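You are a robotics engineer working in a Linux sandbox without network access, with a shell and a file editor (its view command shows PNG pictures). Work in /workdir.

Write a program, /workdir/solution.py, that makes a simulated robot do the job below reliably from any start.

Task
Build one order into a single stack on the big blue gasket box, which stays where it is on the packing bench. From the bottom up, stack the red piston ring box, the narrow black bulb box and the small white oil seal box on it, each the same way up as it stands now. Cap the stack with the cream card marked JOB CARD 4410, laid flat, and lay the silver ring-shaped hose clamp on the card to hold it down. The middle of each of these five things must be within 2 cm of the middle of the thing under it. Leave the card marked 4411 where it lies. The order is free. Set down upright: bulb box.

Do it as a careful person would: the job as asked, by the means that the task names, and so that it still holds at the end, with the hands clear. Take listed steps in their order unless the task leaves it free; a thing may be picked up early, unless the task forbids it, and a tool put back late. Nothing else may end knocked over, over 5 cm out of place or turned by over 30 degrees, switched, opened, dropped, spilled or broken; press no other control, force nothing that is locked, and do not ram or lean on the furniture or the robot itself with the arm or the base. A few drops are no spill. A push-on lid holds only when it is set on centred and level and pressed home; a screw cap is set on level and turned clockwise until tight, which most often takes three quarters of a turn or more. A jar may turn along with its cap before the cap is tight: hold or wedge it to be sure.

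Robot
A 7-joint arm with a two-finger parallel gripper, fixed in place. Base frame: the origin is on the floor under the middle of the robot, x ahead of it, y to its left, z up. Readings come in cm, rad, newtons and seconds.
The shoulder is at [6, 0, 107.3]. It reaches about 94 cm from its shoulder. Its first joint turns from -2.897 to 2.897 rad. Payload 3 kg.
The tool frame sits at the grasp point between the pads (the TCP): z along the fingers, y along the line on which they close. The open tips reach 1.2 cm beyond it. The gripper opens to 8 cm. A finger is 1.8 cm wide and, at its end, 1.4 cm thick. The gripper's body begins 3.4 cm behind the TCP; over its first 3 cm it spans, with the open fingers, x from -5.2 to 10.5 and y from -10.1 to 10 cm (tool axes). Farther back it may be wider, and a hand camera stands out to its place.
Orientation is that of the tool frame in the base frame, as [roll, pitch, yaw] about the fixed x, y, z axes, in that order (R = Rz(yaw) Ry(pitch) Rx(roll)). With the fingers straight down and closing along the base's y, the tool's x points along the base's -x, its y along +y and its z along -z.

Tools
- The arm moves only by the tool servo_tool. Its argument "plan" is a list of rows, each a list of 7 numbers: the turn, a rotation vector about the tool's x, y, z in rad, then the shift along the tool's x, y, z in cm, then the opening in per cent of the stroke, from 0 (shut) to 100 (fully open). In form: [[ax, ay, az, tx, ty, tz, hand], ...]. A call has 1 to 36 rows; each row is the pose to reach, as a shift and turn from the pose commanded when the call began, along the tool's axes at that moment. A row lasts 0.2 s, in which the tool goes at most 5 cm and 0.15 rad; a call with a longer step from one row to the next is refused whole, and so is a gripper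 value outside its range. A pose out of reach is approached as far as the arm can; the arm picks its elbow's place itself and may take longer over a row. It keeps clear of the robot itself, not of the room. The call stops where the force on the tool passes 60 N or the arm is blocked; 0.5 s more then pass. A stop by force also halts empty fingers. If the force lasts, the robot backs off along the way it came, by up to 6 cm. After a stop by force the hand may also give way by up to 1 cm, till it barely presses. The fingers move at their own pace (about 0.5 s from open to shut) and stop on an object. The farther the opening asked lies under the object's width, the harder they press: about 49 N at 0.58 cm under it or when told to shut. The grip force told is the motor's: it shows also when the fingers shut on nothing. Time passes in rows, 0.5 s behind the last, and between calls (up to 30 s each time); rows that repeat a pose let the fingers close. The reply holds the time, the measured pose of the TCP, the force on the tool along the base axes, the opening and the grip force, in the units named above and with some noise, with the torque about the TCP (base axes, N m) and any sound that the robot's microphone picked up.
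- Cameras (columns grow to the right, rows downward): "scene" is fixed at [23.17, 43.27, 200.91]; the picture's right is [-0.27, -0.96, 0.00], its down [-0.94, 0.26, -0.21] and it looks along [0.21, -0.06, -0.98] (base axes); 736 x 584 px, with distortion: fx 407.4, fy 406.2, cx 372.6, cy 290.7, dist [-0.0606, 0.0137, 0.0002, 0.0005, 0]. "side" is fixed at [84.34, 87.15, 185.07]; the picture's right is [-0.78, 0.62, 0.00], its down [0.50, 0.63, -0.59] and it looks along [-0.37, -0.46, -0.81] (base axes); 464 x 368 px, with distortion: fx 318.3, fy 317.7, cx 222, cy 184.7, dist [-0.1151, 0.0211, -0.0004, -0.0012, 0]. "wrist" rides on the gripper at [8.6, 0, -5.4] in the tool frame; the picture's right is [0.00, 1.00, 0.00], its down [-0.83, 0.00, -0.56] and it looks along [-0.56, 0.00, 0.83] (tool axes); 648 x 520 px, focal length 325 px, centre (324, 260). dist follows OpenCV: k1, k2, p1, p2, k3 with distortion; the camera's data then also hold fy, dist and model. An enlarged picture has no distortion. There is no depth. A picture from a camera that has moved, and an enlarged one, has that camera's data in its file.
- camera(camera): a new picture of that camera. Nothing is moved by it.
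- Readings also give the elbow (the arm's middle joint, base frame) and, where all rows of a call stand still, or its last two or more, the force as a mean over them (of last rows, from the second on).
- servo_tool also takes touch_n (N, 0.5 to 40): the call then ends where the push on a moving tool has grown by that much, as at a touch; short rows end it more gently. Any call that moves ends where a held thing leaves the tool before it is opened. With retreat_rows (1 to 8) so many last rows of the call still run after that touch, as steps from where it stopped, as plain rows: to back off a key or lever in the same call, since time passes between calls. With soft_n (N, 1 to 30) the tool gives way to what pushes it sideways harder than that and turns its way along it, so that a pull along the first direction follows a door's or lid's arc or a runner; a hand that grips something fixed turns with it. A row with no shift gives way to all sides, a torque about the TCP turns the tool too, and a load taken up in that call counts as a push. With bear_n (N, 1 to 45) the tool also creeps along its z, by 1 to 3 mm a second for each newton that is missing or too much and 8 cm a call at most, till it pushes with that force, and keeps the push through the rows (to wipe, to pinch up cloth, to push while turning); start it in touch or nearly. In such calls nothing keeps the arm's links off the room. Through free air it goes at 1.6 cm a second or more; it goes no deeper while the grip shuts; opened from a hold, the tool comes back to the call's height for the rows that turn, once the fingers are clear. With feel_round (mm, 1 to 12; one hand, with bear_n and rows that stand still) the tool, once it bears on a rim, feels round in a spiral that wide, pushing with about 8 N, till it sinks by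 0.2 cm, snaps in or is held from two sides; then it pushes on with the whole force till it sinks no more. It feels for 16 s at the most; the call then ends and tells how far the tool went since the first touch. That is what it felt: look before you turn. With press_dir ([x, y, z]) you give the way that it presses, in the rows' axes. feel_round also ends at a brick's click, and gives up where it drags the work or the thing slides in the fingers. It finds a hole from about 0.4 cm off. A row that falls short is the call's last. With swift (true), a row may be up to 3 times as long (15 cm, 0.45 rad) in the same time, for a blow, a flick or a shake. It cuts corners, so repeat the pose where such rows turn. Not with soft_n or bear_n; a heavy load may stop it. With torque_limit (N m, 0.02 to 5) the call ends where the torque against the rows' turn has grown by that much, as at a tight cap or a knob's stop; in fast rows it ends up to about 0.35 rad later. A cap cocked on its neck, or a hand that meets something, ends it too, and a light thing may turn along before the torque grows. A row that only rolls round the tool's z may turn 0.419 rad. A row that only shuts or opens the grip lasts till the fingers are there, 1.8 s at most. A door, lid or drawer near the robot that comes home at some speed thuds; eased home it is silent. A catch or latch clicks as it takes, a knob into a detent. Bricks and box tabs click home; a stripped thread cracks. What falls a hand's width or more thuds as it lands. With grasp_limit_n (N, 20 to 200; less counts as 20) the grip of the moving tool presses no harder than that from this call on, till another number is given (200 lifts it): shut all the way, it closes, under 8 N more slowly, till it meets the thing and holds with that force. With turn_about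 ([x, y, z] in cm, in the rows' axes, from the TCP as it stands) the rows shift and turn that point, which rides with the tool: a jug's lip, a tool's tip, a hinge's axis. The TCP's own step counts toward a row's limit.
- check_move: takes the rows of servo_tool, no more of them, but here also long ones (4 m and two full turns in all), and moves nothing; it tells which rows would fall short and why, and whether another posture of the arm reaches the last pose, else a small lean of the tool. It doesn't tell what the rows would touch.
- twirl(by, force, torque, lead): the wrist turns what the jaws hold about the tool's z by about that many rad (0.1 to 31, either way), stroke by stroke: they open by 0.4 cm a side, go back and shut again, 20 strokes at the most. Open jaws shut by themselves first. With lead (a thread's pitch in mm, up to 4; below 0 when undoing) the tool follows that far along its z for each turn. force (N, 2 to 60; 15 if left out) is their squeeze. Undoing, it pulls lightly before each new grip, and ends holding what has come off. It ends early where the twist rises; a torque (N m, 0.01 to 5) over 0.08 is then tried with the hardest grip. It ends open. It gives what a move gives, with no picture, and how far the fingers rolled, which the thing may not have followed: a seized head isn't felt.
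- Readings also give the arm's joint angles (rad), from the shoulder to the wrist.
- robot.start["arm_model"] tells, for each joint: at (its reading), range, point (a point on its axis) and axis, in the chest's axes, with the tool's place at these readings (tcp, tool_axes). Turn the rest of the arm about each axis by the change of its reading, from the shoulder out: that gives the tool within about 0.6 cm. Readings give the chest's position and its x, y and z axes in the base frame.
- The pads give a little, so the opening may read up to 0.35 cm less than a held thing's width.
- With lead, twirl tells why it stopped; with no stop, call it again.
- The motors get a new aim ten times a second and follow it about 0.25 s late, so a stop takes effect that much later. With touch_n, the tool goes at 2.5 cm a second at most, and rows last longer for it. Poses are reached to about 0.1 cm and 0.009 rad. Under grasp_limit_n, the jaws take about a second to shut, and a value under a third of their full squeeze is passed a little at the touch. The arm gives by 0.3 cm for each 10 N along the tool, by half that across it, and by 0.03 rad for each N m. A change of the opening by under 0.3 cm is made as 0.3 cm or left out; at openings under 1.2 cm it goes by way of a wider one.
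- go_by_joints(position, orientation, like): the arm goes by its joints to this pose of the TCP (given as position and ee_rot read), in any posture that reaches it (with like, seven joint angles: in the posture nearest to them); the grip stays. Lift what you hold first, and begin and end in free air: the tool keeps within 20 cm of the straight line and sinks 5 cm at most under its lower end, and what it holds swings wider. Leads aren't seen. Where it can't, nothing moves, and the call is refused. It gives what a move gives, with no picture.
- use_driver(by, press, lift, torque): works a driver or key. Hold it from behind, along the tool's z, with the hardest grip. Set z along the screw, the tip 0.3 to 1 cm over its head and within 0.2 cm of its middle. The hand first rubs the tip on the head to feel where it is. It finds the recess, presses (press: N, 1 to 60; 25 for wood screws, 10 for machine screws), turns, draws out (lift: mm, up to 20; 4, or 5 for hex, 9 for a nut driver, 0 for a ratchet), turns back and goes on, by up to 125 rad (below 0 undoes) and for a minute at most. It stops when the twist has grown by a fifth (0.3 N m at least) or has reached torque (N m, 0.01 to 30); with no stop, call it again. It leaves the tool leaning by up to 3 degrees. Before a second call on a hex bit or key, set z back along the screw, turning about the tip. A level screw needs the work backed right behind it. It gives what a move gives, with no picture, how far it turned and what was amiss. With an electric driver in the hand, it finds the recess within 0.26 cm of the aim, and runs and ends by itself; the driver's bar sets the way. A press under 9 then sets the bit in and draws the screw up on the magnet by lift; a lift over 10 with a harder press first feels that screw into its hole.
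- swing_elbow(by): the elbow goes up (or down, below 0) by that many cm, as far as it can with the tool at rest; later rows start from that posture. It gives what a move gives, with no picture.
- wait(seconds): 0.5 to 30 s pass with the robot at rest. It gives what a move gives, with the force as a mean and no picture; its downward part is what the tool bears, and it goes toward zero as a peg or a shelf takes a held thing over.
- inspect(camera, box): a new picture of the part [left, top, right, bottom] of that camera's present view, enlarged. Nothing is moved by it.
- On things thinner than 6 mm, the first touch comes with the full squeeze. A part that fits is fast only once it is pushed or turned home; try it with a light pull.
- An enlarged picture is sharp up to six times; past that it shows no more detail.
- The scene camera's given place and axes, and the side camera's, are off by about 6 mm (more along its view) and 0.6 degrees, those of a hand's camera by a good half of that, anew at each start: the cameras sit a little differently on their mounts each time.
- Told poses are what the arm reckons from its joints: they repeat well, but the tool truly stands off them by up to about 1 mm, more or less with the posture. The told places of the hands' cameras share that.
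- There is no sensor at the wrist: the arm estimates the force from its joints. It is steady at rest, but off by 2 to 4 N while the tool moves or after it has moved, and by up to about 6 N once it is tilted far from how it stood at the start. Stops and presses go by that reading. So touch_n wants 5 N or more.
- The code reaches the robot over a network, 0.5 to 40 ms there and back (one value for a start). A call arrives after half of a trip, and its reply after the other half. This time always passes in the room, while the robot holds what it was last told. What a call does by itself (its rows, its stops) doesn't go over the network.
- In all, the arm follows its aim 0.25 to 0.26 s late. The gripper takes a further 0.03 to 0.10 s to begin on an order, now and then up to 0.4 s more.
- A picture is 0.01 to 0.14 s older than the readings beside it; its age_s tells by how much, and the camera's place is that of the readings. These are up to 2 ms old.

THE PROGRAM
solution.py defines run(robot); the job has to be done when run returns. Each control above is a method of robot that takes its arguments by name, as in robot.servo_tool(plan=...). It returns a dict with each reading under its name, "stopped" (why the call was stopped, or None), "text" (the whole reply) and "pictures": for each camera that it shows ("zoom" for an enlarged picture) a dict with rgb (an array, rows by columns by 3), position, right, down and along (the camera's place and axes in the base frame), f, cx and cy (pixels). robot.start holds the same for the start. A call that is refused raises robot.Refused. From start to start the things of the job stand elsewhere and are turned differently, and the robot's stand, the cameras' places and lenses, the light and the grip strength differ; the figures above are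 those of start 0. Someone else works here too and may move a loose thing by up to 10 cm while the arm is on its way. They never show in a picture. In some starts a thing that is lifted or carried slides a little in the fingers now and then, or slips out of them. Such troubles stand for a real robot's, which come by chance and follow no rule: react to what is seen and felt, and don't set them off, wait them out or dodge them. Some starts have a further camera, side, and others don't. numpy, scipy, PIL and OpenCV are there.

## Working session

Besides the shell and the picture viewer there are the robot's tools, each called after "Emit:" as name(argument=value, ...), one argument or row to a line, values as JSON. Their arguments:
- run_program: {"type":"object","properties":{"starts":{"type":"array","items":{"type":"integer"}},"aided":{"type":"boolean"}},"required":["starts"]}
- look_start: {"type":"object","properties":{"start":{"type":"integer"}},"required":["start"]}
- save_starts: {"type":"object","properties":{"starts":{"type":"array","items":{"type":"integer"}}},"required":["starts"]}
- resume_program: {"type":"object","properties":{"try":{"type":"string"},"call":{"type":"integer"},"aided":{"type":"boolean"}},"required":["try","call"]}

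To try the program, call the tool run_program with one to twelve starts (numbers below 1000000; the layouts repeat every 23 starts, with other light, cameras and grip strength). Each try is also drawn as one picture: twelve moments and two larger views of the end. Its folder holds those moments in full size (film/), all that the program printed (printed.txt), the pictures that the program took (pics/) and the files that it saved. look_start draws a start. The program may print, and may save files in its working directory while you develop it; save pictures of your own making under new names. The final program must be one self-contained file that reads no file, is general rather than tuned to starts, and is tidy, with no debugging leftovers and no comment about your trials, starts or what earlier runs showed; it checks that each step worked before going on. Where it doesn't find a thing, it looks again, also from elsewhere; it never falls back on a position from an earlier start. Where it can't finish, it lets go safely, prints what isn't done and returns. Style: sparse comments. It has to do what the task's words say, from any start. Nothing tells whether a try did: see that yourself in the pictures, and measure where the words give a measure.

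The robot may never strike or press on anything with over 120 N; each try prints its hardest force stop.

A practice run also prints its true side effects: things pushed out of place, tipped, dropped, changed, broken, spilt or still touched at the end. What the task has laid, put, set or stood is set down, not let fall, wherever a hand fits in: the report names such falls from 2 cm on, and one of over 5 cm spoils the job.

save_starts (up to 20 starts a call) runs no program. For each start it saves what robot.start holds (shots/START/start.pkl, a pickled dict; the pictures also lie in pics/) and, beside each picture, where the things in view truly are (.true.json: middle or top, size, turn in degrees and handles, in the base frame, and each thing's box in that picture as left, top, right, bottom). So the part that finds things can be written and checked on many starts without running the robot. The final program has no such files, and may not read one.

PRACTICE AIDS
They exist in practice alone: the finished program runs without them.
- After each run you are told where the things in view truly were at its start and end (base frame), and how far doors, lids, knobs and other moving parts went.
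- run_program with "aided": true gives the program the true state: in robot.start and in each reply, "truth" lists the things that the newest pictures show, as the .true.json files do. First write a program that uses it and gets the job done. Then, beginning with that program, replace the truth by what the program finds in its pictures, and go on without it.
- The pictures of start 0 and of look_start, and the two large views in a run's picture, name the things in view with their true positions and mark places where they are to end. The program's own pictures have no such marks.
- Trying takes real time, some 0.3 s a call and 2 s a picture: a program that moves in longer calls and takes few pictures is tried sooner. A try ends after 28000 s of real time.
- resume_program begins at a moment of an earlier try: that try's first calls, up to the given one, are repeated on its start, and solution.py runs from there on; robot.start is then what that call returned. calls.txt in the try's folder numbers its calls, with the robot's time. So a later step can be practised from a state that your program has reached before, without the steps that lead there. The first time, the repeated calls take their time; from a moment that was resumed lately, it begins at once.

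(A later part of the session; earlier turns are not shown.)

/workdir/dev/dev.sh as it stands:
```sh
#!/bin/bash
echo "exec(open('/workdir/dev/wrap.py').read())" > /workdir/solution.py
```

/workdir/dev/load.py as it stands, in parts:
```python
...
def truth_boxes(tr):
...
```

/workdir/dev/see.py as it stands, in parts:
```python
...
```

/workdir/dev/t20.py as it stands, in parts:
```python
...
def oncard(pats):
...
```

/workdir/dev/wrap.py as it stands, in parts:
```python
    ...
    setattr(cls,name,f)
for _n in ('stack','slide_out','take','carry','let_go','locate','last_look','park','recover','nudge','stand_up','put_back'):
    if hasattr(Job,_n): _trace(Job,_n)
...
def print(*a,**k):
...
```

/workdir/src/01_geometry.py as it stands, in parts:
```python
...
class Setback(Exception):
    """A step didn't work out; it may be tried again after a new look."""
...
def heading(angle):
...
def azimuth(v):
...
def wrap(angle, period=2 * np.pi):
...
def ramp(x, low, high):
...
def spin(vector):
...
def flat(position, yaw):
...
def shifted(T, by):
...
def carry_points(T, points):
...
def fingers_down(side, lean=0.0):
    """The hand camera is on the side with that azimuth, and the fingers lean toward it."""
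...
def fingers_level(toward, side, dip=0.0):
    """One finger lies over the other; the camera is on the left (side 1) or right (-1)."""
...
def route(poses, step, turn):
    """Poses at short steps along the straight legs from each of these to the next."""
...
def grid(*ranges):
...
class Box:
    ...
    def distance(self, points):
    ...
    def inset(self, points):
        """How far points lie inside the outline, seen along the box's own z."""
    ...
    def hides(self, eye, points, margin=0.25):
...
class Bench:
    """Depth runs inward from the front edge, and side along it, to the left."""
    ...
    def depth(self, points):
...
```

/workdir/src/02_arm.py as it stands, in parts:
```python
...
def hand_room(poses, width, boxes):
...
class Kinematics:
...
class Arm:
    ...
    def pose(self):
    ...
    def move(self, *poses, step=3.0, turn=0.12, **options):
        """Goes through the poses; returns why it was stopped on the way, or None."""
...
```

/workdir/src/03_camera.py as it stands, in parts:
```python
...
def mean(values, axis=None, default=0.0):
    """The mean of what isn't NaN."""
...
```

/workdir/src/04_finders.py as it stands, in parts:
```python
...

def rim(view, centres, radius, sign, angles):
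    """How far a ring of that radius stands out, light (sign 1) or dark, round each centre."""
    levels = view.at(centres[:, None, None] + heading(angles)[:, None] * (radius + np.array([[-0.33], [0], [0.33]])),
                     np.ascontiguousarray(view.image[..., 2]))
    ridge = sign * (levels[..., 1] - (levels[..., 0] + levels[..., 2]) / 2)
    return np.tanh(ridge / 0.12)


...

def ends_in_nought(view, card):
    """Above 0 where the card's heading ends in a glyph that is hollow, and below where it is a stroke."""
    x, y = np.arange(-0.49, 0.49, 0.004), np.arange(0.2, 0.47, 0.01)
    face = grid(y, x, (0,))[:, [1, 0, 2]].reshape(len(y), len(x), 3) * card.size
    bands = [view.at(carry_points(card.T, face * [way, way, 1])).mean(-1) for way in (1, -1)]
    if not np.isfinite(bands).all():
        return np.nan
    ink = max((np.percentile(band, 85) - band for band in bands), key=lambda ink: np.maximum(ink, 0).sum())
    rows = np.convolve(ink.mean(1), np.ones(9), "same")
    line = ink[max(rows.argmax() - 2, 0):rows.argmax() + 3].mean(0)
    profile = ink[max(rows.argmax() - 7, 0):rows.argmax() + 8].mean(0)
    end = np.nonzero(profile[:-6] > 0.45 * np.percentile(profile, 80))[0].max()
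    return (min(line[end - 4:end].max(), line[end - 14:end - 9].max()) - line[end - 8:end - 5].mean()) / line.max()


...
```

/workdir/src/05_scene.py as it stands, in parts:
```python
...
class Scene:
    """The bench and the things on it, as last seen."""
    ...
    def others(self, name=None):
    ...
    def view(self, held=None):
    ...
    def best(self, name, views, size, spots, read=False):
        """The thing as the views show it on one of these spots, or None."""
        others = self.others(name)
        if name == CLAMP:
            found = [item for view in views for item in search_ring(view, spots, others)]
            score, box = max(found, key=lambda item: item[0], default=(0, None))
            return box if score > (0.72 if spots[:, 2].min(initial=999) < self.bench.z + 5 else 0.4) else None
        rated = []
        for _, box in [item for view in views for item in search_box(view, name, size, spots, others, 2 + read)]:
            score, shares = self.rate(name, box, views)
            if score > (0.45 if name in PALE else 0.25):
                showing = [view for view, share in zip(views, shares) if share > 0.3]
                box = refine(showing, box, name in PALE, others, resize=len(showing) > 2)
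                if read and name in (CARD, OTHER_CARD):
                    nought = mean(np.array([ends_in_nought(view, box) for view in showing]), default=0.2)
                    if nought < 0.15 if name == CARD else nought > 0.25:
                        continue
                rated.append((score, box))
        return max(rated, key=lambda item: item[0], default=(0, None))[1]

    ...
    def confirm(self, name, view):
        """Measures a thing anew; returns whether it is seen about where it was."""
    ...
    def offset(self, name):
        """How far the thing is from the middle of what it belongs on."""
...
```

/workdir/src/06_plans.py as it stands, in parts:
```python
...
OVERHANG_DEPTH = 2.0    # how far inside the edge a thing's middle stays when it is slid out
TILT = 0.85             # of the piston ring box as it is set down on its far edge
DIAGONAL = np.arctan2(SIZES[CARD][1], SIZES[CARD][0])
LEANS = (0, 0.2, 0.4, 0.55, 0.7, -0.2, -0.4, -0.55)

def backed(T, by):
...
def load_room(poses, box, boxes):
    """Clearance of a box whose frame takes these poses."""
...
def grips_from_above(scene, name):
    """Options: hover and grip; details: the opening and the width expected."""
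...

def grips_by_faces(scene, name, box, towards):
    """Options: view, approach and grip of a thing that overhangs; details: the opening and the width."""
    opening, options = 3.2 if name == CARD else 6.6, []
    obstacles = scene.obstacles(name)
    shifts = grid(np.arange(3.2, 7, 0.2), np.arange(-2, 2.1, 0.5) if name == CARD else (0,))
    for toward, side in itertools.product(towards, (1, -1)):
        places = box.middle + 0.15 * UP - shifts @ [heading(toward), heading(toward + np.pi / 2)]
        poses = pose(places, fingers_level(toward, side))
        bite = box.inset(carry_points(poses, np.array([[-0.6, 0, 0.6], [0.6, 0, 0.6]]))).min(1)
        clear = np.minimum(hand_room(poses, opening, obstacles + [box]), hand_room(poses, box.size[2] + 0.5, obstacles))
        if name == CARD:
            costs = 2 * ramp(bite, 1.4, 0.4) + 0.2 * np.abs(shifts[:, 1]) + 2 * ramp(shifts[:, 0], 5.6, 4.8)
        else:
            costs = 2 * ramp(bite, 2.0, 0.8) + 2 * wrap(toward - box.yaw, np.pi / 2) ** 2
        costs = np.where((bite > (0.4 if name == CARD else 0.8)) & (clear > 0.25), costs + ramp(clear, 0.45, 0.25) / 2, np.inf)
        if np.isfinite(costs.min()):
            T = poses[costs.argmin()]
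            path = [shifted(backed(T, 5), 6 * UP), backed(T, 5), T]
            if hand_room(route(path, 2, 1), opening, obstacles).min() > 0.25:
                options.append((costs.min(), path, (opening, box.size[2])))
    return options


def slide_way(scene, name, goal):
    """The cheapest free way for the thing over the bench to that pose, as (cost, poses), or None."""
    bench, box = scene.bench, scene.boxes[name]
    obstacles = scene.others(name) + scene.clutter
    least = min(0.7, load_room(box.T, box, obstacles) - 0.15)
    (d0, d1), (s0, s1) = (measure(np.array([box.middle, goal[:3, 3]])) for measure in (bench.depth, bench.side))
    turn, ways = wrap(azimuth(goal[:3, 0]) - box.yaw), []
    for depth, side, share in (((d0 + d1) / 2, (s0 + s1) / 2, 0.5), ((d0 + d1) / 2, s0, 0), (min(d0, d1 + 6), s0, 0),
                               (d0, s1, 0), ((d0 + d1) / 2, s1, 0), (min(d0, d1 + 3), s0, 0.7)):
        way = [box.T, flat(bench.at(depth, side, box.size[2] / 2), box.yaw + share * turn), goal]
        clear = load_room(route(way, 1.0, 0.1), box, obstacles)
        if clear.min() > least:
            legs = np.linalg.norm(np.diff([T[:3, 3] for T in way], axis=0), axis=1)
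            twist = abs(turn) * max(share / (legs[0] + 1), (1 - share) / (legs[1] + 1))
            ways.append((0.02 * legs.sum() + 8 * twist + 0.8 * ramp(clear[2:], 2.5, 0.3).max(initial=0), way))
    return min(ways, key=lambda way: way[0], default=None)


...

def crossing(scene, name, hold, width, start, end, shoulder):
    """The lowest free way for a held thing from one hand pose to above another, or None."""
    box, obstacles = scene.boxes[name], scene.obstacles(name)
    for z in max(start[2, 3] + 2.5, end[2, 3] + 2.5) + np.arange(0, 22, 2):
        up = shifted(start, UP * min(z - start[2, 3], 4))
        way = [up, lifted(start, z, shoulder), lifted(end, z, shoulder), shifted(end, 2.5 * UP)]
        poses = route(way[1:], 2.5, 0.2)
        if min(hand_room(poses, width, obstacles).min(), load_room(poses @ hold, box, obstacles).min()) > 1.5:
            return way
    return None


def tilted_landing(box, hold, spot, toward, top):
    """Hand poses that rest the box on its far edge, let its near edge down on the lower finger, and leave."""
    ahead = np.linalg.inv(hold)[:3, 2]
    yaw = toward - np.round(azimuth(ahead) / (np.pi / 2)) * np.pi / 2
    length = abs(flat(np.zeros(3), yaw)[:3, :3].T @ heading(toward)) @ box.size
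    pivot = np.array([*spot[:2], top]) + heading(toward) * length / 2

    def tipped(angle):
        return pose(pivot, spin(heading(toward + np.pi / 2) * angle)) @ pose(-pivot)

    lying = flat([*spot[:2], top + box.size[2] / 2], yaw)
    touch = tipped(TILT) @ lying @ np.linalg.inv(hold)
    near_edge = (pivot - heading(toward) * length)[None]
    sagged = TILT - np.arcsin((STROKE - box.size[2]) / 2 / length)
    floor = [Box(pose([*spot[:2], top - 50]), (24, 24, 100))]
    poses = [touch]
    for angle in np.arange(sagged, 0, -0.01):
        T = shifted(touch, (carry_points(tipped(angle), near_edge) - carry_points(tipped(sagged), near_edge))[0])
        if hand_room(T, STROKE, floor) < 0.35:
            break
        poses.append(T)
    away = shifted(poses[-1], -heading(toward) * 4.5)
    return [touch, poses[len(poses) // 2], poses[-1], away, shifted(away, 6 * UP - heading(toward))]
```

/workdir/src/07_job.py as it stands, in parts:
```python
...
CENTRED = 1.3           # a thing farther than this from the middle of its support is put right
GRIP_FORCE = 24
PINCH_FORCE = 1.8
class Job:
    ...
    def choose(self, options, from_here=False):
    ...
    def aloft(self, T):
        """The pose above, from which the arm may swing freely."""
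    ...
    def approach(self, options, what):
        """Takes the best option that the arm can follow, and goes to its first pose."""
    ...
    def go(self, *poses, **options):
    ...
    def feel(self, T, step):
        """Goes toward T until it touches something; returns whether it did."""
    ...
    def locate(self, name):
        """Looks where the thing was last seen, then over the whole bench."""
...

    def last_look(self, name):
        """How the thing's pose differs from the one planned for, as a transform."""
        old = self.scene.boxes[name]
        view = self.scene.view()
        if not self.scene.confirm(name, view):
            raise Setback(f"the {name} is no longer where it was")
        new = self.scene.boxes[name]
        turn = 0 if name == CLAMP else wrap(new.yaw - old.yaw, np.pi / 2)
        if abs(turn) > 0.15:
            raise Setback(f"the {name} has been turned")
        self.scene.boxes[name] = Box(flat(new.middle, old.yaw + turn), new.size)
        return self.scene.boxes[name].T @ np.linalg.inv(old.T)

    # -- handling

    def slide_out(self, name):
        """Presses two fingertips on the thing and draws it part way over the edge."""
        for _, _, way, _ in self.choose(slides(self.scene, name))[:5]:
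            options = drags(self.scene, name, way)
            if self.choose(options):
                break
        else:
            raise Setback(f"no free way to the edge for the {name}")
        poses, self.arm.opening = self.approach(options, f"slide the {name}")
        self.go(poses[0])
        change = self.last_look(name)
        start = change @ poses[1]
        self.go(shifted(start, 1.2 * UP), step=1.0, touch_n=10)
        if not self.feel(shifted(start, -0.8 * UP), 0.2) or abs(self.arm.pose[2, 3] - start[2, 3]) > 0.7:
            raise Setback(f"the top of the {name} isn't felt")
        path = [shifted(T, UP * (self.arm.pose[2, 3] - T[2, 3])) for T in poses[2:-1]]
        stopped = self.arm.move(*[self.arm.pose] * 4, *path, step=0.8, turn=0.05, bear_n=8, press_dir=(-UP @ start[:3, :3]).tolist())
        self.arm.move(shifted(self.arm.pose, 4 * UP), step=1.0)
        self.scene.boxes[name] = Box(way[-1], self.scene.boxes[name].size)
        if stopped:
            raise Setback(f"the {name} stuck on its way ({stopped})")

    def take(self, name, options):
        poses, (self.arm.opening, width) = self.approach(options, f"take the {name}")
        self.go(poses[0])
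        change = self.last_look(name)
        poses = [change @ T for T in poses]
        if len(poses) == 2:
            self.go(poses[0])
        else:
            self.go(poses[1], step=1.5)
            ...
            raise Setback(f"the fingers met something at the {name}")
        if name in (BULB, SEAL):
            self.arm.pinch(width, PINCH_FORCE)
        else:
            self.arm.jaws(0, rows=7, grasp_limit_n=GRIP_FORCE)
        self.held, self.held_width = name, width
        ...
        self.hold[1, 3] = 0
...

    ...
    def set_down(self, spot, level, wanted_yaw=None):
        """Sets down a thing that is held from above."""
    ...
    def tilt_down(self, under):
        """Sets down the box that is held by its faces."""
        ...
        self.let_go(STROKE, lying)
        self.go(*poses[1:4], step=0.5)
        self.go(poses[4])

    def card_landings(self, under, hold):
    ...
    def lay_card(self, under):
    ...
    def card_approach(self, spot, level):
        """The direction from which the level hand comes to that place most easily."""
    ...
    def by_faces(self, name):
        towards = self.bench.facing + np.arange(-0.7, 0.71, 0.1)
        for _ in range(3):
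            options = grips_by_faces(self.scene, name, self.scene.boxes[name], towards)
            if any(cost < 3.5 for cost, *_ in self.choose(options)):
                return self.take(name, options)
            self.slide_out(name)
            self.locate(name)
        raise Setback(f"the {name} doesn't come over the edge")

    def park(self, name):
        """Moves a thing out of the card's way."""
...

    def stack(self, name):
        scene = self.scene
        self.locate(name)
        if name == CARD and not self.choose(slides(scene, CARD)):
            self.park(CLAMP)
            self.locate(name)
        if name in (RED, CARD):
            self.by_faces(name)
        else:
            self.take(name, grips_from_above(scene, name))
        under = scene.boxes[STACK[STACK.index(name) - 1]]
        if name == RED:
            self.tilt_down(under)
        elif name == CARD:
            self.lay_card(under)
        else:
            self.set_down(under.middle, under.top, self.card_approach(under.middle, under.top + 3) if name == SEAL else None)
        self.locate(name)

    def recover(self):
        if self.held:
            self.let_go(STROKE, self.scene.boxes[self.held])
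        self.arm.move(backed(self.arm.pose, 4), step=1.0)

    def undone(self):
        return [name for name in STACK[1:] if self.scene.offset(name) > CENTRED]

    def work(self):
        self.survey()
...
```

View /workdir/v/a.png

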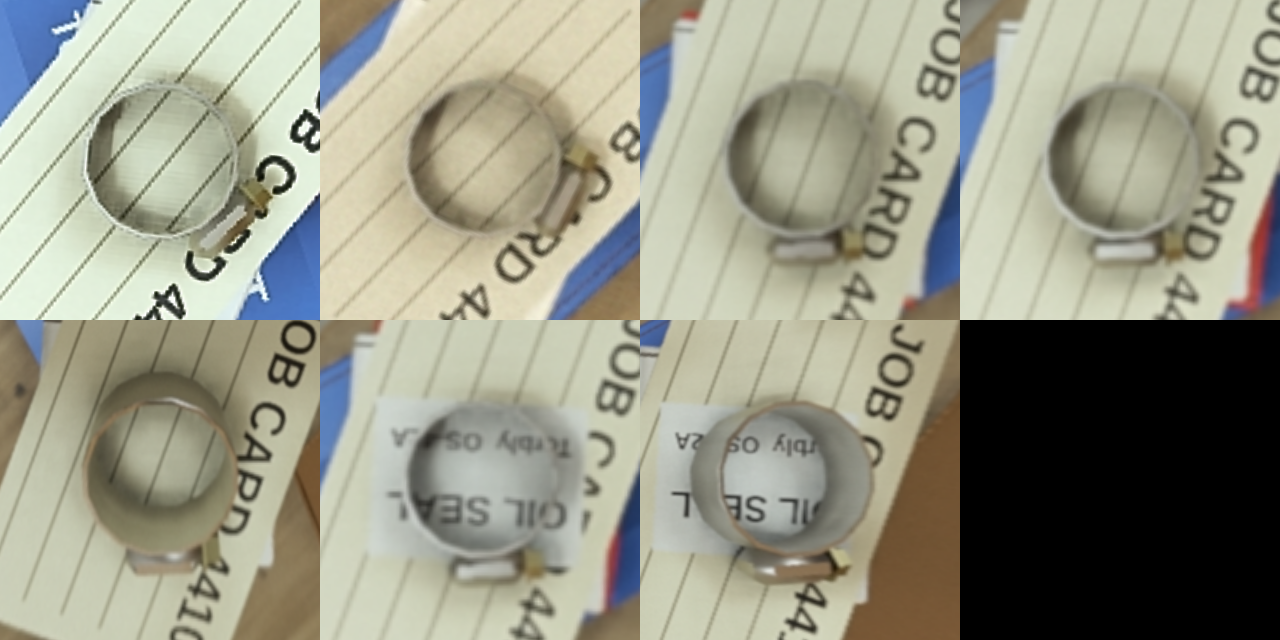

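```bash
cd /workdir && python - <<'E'
s=open('src/04_finders.py').read()
a=s.index('def rim('); b=s.index('def ends_in_nought')
s=s[:a]+'''def rim(view, centres, radius, dark, angles):
    """How far a ring of that radius stands out round each centre, as a light line or a dark band."""
    radii = radius + np.array([[-1], [0], [1]]) * (0.8 if dark else 0.33)
    levels = view.at(centres[:, None, None] + heading(angles)[:, None] * radii, np.ascontiguousarray(view.image[..., 2]))
    ridge = np.tanh((levels[..., 1] - (levels[..., 0] + levels[..., 2]) / 2) / 0.12)
    return -ridge if dark else ridge


def search_ring(view, spots, others, dark):
    """The likeliest hose clamp (score, box) on these spots; the box's x points to the screw."""
    size = np.array(SIZES[CLAMP])
    radius, height = size[0] / 2 - 0.05, size[2] / 2 if dark else size[2]
    spots = spots + UP * height
    spots = spots[np.isfinite(view.at(spots)[:, 0])]
    for box in others:
        clear = ~box.hides(view.eye, spots, 1.0) & (box.distance(spots) > 1.2)
        spots = spots[clear | (box.top < spots[:, 2] - height + 0.3)]
    if not len(spots):
        return []
    angles = np.linspace(0, 2 * np.pi, 36, endpoint=False)
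    spots = spots[np.argsort(-np.nansum(rim(view, spots, radius, dark, angles[::3]), 1))[:60]]
    spots = (spots[:, None] + grid(*[np.arange(-0.2, 0.21, 0.067)] * 2, (0,))).reshape(-1, 3)
    ridges = rim(view, spots, radius, dark, angles)
    scores = mean(ridges, 1) * ramp(np.isfinite(ridges).mean(1), 0.4, 0.8)
    centre = spots[scores.argmax()]
    band = view.at(centre + heading(angles)[:, None] * (radius + np.array([[0.4], [0.55], [1.0], [1.15]])))[..., 2]
    bulge = np.tanh(np.nan_to_num(band @ [1, 1, -1, -1]) * (-2 if dark else 2))
    bulge = sum(np.roll(bulge, k) for k in range(-2, 3))
    return [(scores.max(), Box(flat(centre + UP * (size[2] / 2 - height), angles[bulge.argmax()]), size))]


'''+s[b:]
open('src/04_finders.py','w').write(s)
exec(open('/workdir/dev/t20.py').read())
for d,n,v,sc,c in oncard(['021*','022_start[36]']):
    b=sc.boxes[CLAMP]; sp=sc.spots(CLAMP,b.size,c,7,b.foot); sp=sp[sc.boxes[CARD].inset(sp)>0]
    (s,x),=search_ring(v,sp,sc.others(CLAMP),True)
    far=sp[np.linalg.norm((sp-c)[:,:2],axis=1)>1.2]
    print(d,n,round(s,2),x.middle-c,round(np.degrees(x.yaw)),'false',round(search_ring(v,far,sc.others(CLAMP),True)[0][0],2))
E
```

```text
runs/021_start0 205 0.84 [ 0.13  0.5  -0.06] 50 false 0.55
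runs/022_start3 204 0.93 [-0.11  0.37  0.06] 70 false 0.52
runs/022_start6 194 0.9 [ 0.2   0.5  -0.01] -110 false 0.48
runs/022_start6 198 0.89 [ 0.2   0.62 -0.01] -110 false 0.49
runs/022_start6 202 0.98 [-0.43  0.3  -0.01] -50 false 0.61
runs/022_start6 210 0.67 [ 0.07  0.37 -0.01] -90 false 0.48
runs/022_start6 214 0.89 [-0.05 -0.3  -0.01] 140 false 0.56
```

```bash
cd /workdir && python - <<'E'
s=open('src/05_scene.py').read()
a=s.index("        if name == CLAMP:\n            found"); b=s.index("        rated = []")
s=s[:a]+'''        if name == CLAMP:
            pale = np.zeros(len(spots), bool)
            for box in (self.boxes[other] for other in PALE if other in self.boxes):
                pale |= (box.inset(spots) > 0) & (abs(spots[:, 2] - box.top) < 0.3)
            found = [item for view in views for item in search_ring(view, spots[~pale], others, dark=False)
                     + search_ring(view, spots[pale], others, dark=True)]
            score, box = max(found, key=lambda item: item[0], default=(0, None))
            return box if score > 0.7 else None
'''+s[b:]
open('src/05_scene.py','w').write(s)

s=open('src/06_plans.py').read()
s=s.replace('''TILT = 0.85             # of the piston ring box as it is set down on its far edge
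DIAGONAL = np.arctan2(SIZES[CARD][1], SIZES[CARD][0])
''','''TURN_RADIUS = 6.5       # of the curves along which things are pushed
TILT = 0.85             # of the piston ring box as it is set down on its far edge
STEEP = 1.13            # of the fingers as the box slides off them
''')
a=s.index('def grips_by_faces'); b=s.index('def crossing')
s=s[:a]+'''def grips_by_faces(scene, name, box, towards):
    """Options: view, approach and grip of a thing that overhangs; details: the opening and the width."""
    opening, options = 3.2 if name == CARD else 6.6, []
    obstacles = [other for other in scene.obstacles(name) if other.distance(box.middle) < 30]
    shifts = grid(np.arange(2.6, 7, 0.15), np.arange(-5.4, 5.5, 0.45) if name == CARD else (0,))
    for toward, side in itertools.product(towards, (1, -1)):
        places = box.middle + 0.15 * UP - shifts @ [heading(toward), heading(toward + np.pi / 2)]
        poses = pose(places, fingers_level(toward, side))
        bite = box.inset(carry_points(poses, np.array([[-0.5, 0, 0.6], [0.5, 0, 0.6]]))).min(1)
        if name == CARD:
            beside = (np.abs(shifts) - [TIP, 0.9]).max(1) - SIZES[SEAL][0] / 2
            costs = np.where((bite > 0.4) & (beside > -0.2), ramp(bite, 1.2, 0.4) + 2 * ramp(beside, 0.9, 0), np.inf)
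        else:
            costs = np.where((bite > 0.8) & (bite < 1.4), 3 * abs(bite - 1.2), np.inf) + 4 * wrap(toward - box.yaw, np.pi / 2) ** 2
        poses, costs = poses[np.isfinite(costs)], costs[np.isfinite(costs)]
        clear = np.minimum(hand_room(poses, opening, obstacles), hand_room(poses, box.size[2] + 0.5, obstacles))
        if (clear > 0.25).any():
            costs = np.where(clear > 0.25, costs + ramp(clear, 0.45, 0.25) / 2, np.inf)
            T = poses[costs.argmin()]
            path = [shifted(backed(T, 5), 6 * UP), backed(T, 5), T]
            if hand_room(route(path, 2, 1), opening, obstacles + [box]).min() > 0.25:
                options.append((costs.min(), path, (opening, box.size[2])))
    return options


def way_to_edge(bench, box, angles):
    """A box's poses as it is pushed over the edge along a curve, a straight and a curve, or None.

    The angles are those of its rear side against the bench's facing: at first, on the straight, and at last.
    """
    first, last = (np.linspace(a, b, int(abs(b - a) * TURN_RADIUS + 1.99)) for a, b in zip(angles, angles[1:]))
    turns = np.r_[first, last]
    between, lengths = (turns[1:] + turns[:-1]) / 2, np.abs(np.diff(turns)) * TURN_RADIUS
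    lengths[len(first) - 1] = (bench.depth(box.middle) - OVERHANG_DEPTH - lengths @ np.cos(between)) / np.cos(angles[1])
    if lengths.min() < 0:
        return None
    shifts = np.cumsum([np.zeros(3), *(heading(bench.facing + between) * lengths[:, None])], 0)
    return flat(box.middle - shifts, box.yaw + turns - turns[0])


def slides(scene, name, rear):
    """Options: the grip that would follow a push on the side with that azimuth; details: the thing's way."""
    bench, box, options = scene.bench, scene.boxes[name], []
    obstacles, first = scene.others(name) + scene.clutter, wrap(rear - bench.facing)
    least = min(0.7, load_room(box.T, box, obstacles) - 0.15)
    for straight, last in itertools.product((first, 0, -0.3, 0.3, -0.6, 0.6, -0.9, 0.9), (first, 0, -0.25, 0.25, -0.5, 0.5)):
        way = way_to_edge(bench, box, (first, straight, last)) if abs(straight) < 1 else None
        clear = [-1] if way is None else load_room(route(way, 1.0, 0.1), box, obstacles)
        if min(clear) > least:
            turning = (abs(straight - first) + abs(last - straight)) * (1.5 if name == CARD else 0.3)
            options.append((turning + 0.8 * ramp(clear[len(clear) // 3:], 2.5, 0.3).max(), way, bench.facing + last))
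    return [(cost + more, poses, way) for cost, way, last in sorted(options, key=lambda option: option[0])[:20]
            for more, poses, _ in grips_by_faces(scene, name, Box(way[-1], box.size),
                                                 bench.facing + np.array([-0.3, 0, 0.3]) if name == CARD else [last])]


def along_with(scene, name, way, T, opening):
    """The poses (hover, way, hover) of a hand that goes with the thing from pose T, and their cost."""
    box = scene.boxes[name]
    hand_way = way @ np.linalg.inv(box.T) @ T
    path = [shifted(T, UP * (box.top + 5.2 - T[2, 3])), *hand_way, shifted(hand_way[-1], 5 * UP)]
    obstacles = [other for other in scene.obstacles(name) if other.top > box.foot + 0.03]
    clear = min(hand_room(route(path, 3, 0.3), opening, obstacles).min(), 2)
    return path, 0.6 * (2 - clear) if clear > 0.3 else np.inf


def pushes(scene, name, way, rear):
    """Options for pushing on the side with that azimuth; details: the opening, and the force downward."""
    box, options = scene.boxes[name], []
    half = np.abs(heading(rear) @ box.T[:3, :3]) @ box.size / 2
    sink, opening, force = (box.size[2], 3.0, 12) if name == CARD else (1.5, 6.0, 0)
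    for camera, lean in itertools.product((1, -1), (0.08, 0.2, 0.3, 0.42, 0.55)):
        R = fingers_down(rear + (camera < 0) * np.pi, camera * lean)
        corner = box.middle + heading(rear) * (half + sink * np.tan(lean)) + UP * (box.size[2] / 2 - sink)
        path, cost = along_with(scene, name, way, pose(corner - R @ [-0.9 * camera, 0, TIP], R), opening)
        path[:1] = [shifted(T, 0.6 * heading(rear)) for T in path[:2]]
        others = [other for other in scene.others(name) + scene.clutter if other.top > box.foot + 0.03]
        if np.isfinite(cost) and hand_room(np.array(path[:2]), opening, others).min() > 0.2:
            options.append((cost + 2 * lean, path, (opening, force)))
    return options


def drags(scene, name, way):
    """Options for drawing the thing along by its top, which may slip; details as for pushes."""
    box, options = scene.boxes[name], []
    for side, lean in itertools.product(box.yaw + np.arange(16) * np.pi / 8, (0, 0.2, 0.4, 0.55, -0.2, -0.4)):
        R = fingers_down(side, lean)
        T = pose(box.middle + UP * box.size[2] / 2 - R @ [-0.8 * np.sign(lean), 0, TIP], R)
        path, cost = along_with(scene, name, way, T, 3.5)
        if np.isfinite(cost):
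            options.append((cost + 1.2 * abs(lean), path, (3.5, 8)))
    return options


'''+s[b:]
a=s.index('def tilted_landing')
s=s[:a]+'''def tilted_landing(box, hold, spot, toward, top):
    """Hand poses that rest the box on its far edge, let its near edge down on the lower finger, and leave."""
    ahead = np.linalg.inv(hold)[:3, 2]
    yaw = toward - np.round(azimuth(ahead) / (np.pi / 2)) * np.pi / 2
    length = abs(flat(np.zeros(3), yaw)[:3, :3].T @ heading(toward)) @ box.size
    pivot = np.array([*spot[:2], top]) + heading(toward) * length / 2
    level = flat([*spot[:2], top + box.size[2] / 2], yaw) @ np.linalg.inv(hold)
    touch, steep = (pose(pivot, spin(heading(toward + np.pi / 2) * dip)) @ pose(-pivot) @ level for dip in (TILT, STEEP))
    lower_pad = steep[:3, :3] @ [0, -np.sign(steep[2, 1]) * STROKE / 2, -0.3]
    near_edge = pivot - heading(toward) * length * 0.975 + UP * (0.35 + FINGER * np.cos(STEEP) + 1.5 * np.sin(STEEP))
    low = pose(near_edge - lower_pad, steep[:3, :3])
    away = shifted(low, -heading(toward) * 2.2)
    return [touch, low, away, backed(away, 6)]
'''
open('src/06_plans.py','w').write(s)

s=open('src/07_job.py').read()
s=s.replace("GRIP_FORCE = 24","GRIP_FORCES = {RED: 38, CARD: 24, CLAMP: 24}").replace("grasp_limit_n=GRIP_FORCE)","grasp_limit_n=GRIP_FORCES[name])")
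a=s.index('    def last_look'); b=s.index('        if name in (BULB, SEAL):')
s=s[:a]+'''    def last_look(self, name):
        """Makes sure that the thing is still where it was; returns by how much it seems shifted."""
        old = self.scene.boxes[name]
        if not self.scene.confirm(name, self.scene.view()):
            raise Setback(f"the {name} is no longer where it was")
        new = self.scene.boxes[name]
        if np.linalg.norm(new.middle - old.middle) > 0.8 or name != CLAMP and abs(wrap(new.yaw - old.yaw, np.pi / 2)) > 0.12:
            raise Setback(f"the {name} has been moved")
        self.scene.boxes[name] = old
        return new.middle - old.middle

    # -- handling

    def shove(self, name, options):
        """Moves a thing with the fingertips, by the best of the pushes or drags."""
        (hover, start, *way, _), (self.arm.opening, force) = self.approach(options, f"slide the {name}")
        self.go(hover)
        self.last_look(name)
        self.go(shifted(start, 1.2 * UP), step=1.0, touch_n=10)
        touched = self.feel(shifted(start, -0.8 * UP) if force else start, 0.2)
        if touched != bool(force) or abs(self.arm.pose[2, 3] - start[2, 3]) > 0.6:
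            raise Setback(f"the fingers don't come down as they should at the {name}")
        if force:
            lowered = [shifted(T, UP * (self.arm.pose[2, 3] - T[2, 3])) for T in way]
            stopped = self.arm.move(*[self.arm.pose] * 4, *lowered, step=0.15, turn=0.03,
                                    bear_n=force, press_dir=(-UP @ start[:3, :3]).tolist())
        else:
            stopped = self.arm.move(*way, step=0.5, turn=0.05, touch_n=25)
        self.arm.move(shifted(self.arm.pose, 5 * UP), step=1.0)
        box = self.scene.boxes[name]
        self.scene.boxes[name] = Box(way[-1] @ np.linalg.inv(way[0]) @ box.T, box.size)
        if stopped:
            raise Setback(f"the {name} stuck on its way ({stopped})")
        self.locate(name)

    def ways_out(self, name):
        """Options for moving a thing toward the edge: pushed all the way, or else drawn a little."""
        scene, options = self.scene, []
        for rear in scene.boxes[name].yaw + np.arange(4) * np.pi / 2:
            if np.cos(rear - self.bench.facing) > -0.2:
                for cost, _, way, _ in self.choose(slides(scene, name, rear))[:4]:
                    options += [(cost + more, *rest) for more, *rest in pushes(scene, name, way, rear)]
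                    options += [(cost + more + 4, *rest) for more, *rest in drags(scene, name, route(way, 1, 1)[:6])]
        return options

    def centre(self, name, under):
        """Pushes a flat box along one of its axes toward the middle of what it lies on."""
        box = self.scene.boxes[name]
        rears = box.yaw + np.arange(4) * np.pi / 2
        offsets = heading(rears) @ (box.middle - under.middle)
        self.shove(name, [(cost - 2 * offset, *rest) for rear, offset in zip(rears, offsets) if offset > 0.5
                          for cost, *rest in pushes(self.scene, name, np.array([box.T, shifted(box.T, -offset * heading(rear))]), rear)])

    def take(self, name, options):
        poses, (self.arm.opening, width) = self.approach(options, f"take the {name}")
        self.go(poses[0])
        across = poses[0][:3, 1]
        poses = shifted(np.array(poses), across * (across @ self.last_look(name)) / 2)
        self.go(poses[-2], step=1.5)
        if self.feel(poses[-1], 0.5):
            raise Setback(f"the fingers met something at the {name}")
'''+s[b:]
s=s.replace('''        self.go(*poses[1:4], step=0.5)
        self.go(poses[4])
''','''        self.go(*poses[1:3], step=0.3, turn=0.03)
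        self.go(poses[3])
''')
s=s.replace('''        for _ in range(3):
            options = grips_by_faces''','''        for _ in range(12):
            options = grips_by_faces''')
s=s.replace('''            self.slide_out(name)
            self.locate(name)
''','''            self.shove(name, self.ways_out(name))
''')
a=s.index('    def stack(self'); b=s.index('    def recover')
s=s[:a]+'''    def stack(self, name):
        scene, support = self.scene, STACK[STACK.index(name) - 1]
        self.locate(name)
        if name == RED and np.isfinite(scene.offset(RED)):
            return self.centre(RED, scene.boxes[BLUE])
        if name == CARD and self.in_the_way(CLAMP):
            self.park(CLAMP)
            self.locate(name)
        if name in (RED, CARD):
            self.by_faces(name)
        else:
            self.take(name, grips_from_above(scene, name))
        under = scene.boxes[support]
        if name == RED:
            self.tilt_down(under)
        elif name == CARD:
            self.lay_card(under)
        else:
            self.set_down(under.middle, under.top, self.card_approach(under.middle, under.top + 3) if name == SEAL else None)
        self.locate(name)

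    def in_the_way(self, name):
        """Whether the thing lies where the card, or the fingers behind it, would pass."""
        card, bench = self.scene.boxes[CARD], self.bench
        way = shifted(card.T, np.arange(OVERHANG_DEPTH - bench.depth(card.middle), 3)[:, None] * bench.inward)
        return name in self.scene.boxes and load_room(way, card, [self.scene.boxes[name]]).min(initial=9) < 1.2

'''+s[b:]
open('src/07_job.py','w').write(s)
s=open('dev/wrap.py').read()
s=s.replace("'slide_out'","'shove','centre'")
open('dev/wrap.py','w').write(s)
E
cat > dev/t21.py <<'E'
# offline planning check on all layouts
exec(open('/workdir/dev/load.py').read())
import warnings; warnings.filterwarnings('ignore')
class Fake:
    def __init__(s,st): s.start=st
def job(k):
    st=pickle.load(open(f'shots/{k}/start.pkl','rb')); J=Job.__new__(Job); J.arm=Arm(Fake(st)); J.kinematics=Kinematics(st); J.shoulder=J.kinematics.shoulder
    B=truth_boxes(json.load(open(f'shots/{k}/pics/000_scene.true.json'))['things']); c=B[CARD]
    f=c.yaw+np.pi/2; f+=np.pi*(heading(f)@c.middle<0); b=Bench(f,c.middle@heading(f)-16,c.middle[2]-.03); s=b.side(c.middle)
    for n in B: B[n]=Box(flat([*B[n].middle[:2],b.z+SIZES[n][2]/2],B[n].yaw),SIZES[n])
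    if CLAMP in B: B[CLAMP].T[:3,3]-=.4*heading(B[CLAMP].yaw)
    B[OTHER_CARD]=Box(shifted(B[CARD].T,17*b.left),SIZES[CARD]); B[CARTON]=Box(flat(b.at(37.95,s-33,6.5),f),SIZES[CARTON])
    J.bench=b; J.scene=Scene(J.arm,b); J.scene.boxes=B; J.scene.clutter=[Box(flat(b.at(29,s-75,2),f),(10,14,4))]; J.held=None
    return J
def lean(T): return round(float(np.arccos(-T[2,2].clip(-1,1))),2)
if __name__=='__main__':
  for k in range(23):
    J=job(k); o=[]
    for n in (RED,CARD):
        if n not in J.scene.boxes: o.append('missing'); continue
        if n==CARD:
            for m in (RED,BULB,SEAL): J.scene.boxes.pop(m,0)
            if J.in_the_way(CLAMP): J.scene.boxes.pop(CLAMP); o.append('park')
        t=time.time(); op=J.ways_out(n); r=J.choose([(c,[J.aloft(p[0]),*p],d) for c,p,d in op])
        o.append(f"{n[:4]} "+(f"{r[0][0]:.1f} {r[0][2]} l{lean(r[0][1][1])} n{len(r[0][1])}" if r else 'NONE')+f" {time.time()-t:.0f}s")
    print(k,*o,sep=' | ',flush=True)
E
timeout 570 python dev/t21.py
```

```text
0 | pist 2.7 (6.0, 0) l0.42 n10 2s | job  2.8 (3.0, 12) l0.42 n10 3s
1 | pist 0.8 (6.0, 0) l0.08 n8 2s | park | job  2.5 (3.0, 12) l0.2 n10 3s
2 | pist 2.2 (6.0, 0) l0.42 n8 2s | job  2.6 (3.0, 12) l0.3 n10 2s
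3 | pist 2.3 (6.0, 0) l0.42 n10 2s | job  2.2 (3.0, 12) l0.08 n10 1s
4 | pist 1.0 (6.0, 0) l0.08 n12 2s | park | job  1.6 (3.0, 12) l0.08 n10 3s
5 | pist 1.6 (6.0, 0) l0.08 n10 2s | park | job  2.4 (3.0, 12) l0.3 n10 3s
6 | pist 1.0 (6.0, 0) l0.08 n9 2s | job  1.8 (3.0, 12) l0.08 n10 3s
7 | pist 6.2 (3.5, 8) l0.4 n9 2s | job  2.9 (3.0, 12) l0.42 n10 3s
8 | pist 1.1 (6.0, 0) l0.08 n12 2s | job  1.6 (3.0, 12) l0.08 n10 1s
9 | pist 1.9 (6.0, 0) l0.08 n12 2s | park | job  2.3 (3.0, 12) l0.3 n10 3s
10 | pist NONE 2s | park | job  2.5 (3.0, 12) l0.2 n10 3s
11 | pist 2.1 (6.0, 0) l0.08 n11 2s | park | job  1.7 (3.0, 12) l0.08 n10 3s
12 | pist 2.4 (6.0, 0) l0.3 n14 3s | job  2.0 (3.0, 12) l0.08 n10 1s
13 | pist 1.3 (6.0, 0) l0.08 n8 3s | job  2.1 (3.0, 12) l0.08 n10 3s
14 | pist 3.1 (6.0, 0) l0.55 n10 2s | job  4.9 (3.0, 12) l0.55 n10 3s
15 | pist 6.5 (3.5, 8) l0.55 n9 4s | job  2.3 (3.0, 12) l0.2 n10 3s
16 | pist 5.6 (3.5, 8) l0.4 n9 2s | park | job  3.3 (3.0, 12) l0.55 n10 3s
17 | pist 1.7 (6.0, 0) l0.08 n13 2s | job  1.4 (3.0, 12) l0.08 n10 3s
18 | pist 2.5 (6.0, 0) l0.42 n9 3s | job  1.6 (3.0, 12) l0.08 n10 3s
19 | pist 0.8 (6.0, 0) l0.08 n10 2s | park | job  1.4 (3.0, 12) l0.08 n10 3s
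20 | pist 1.3 (6.0, 0) l0.08 n13 2s | job  2.3 (3.0, 12) l0.2 n10 3s
21 | pist 0.8 (6.0, 0) l0.08 n6 3s | job  1.6 (3.0, 12) l0.08 n10 3s
22 | pist 2.3 (6.0, 0) l0.3 n6 3s | park | job  1.8 (3.0, 12) l0.08 n10 3s
```

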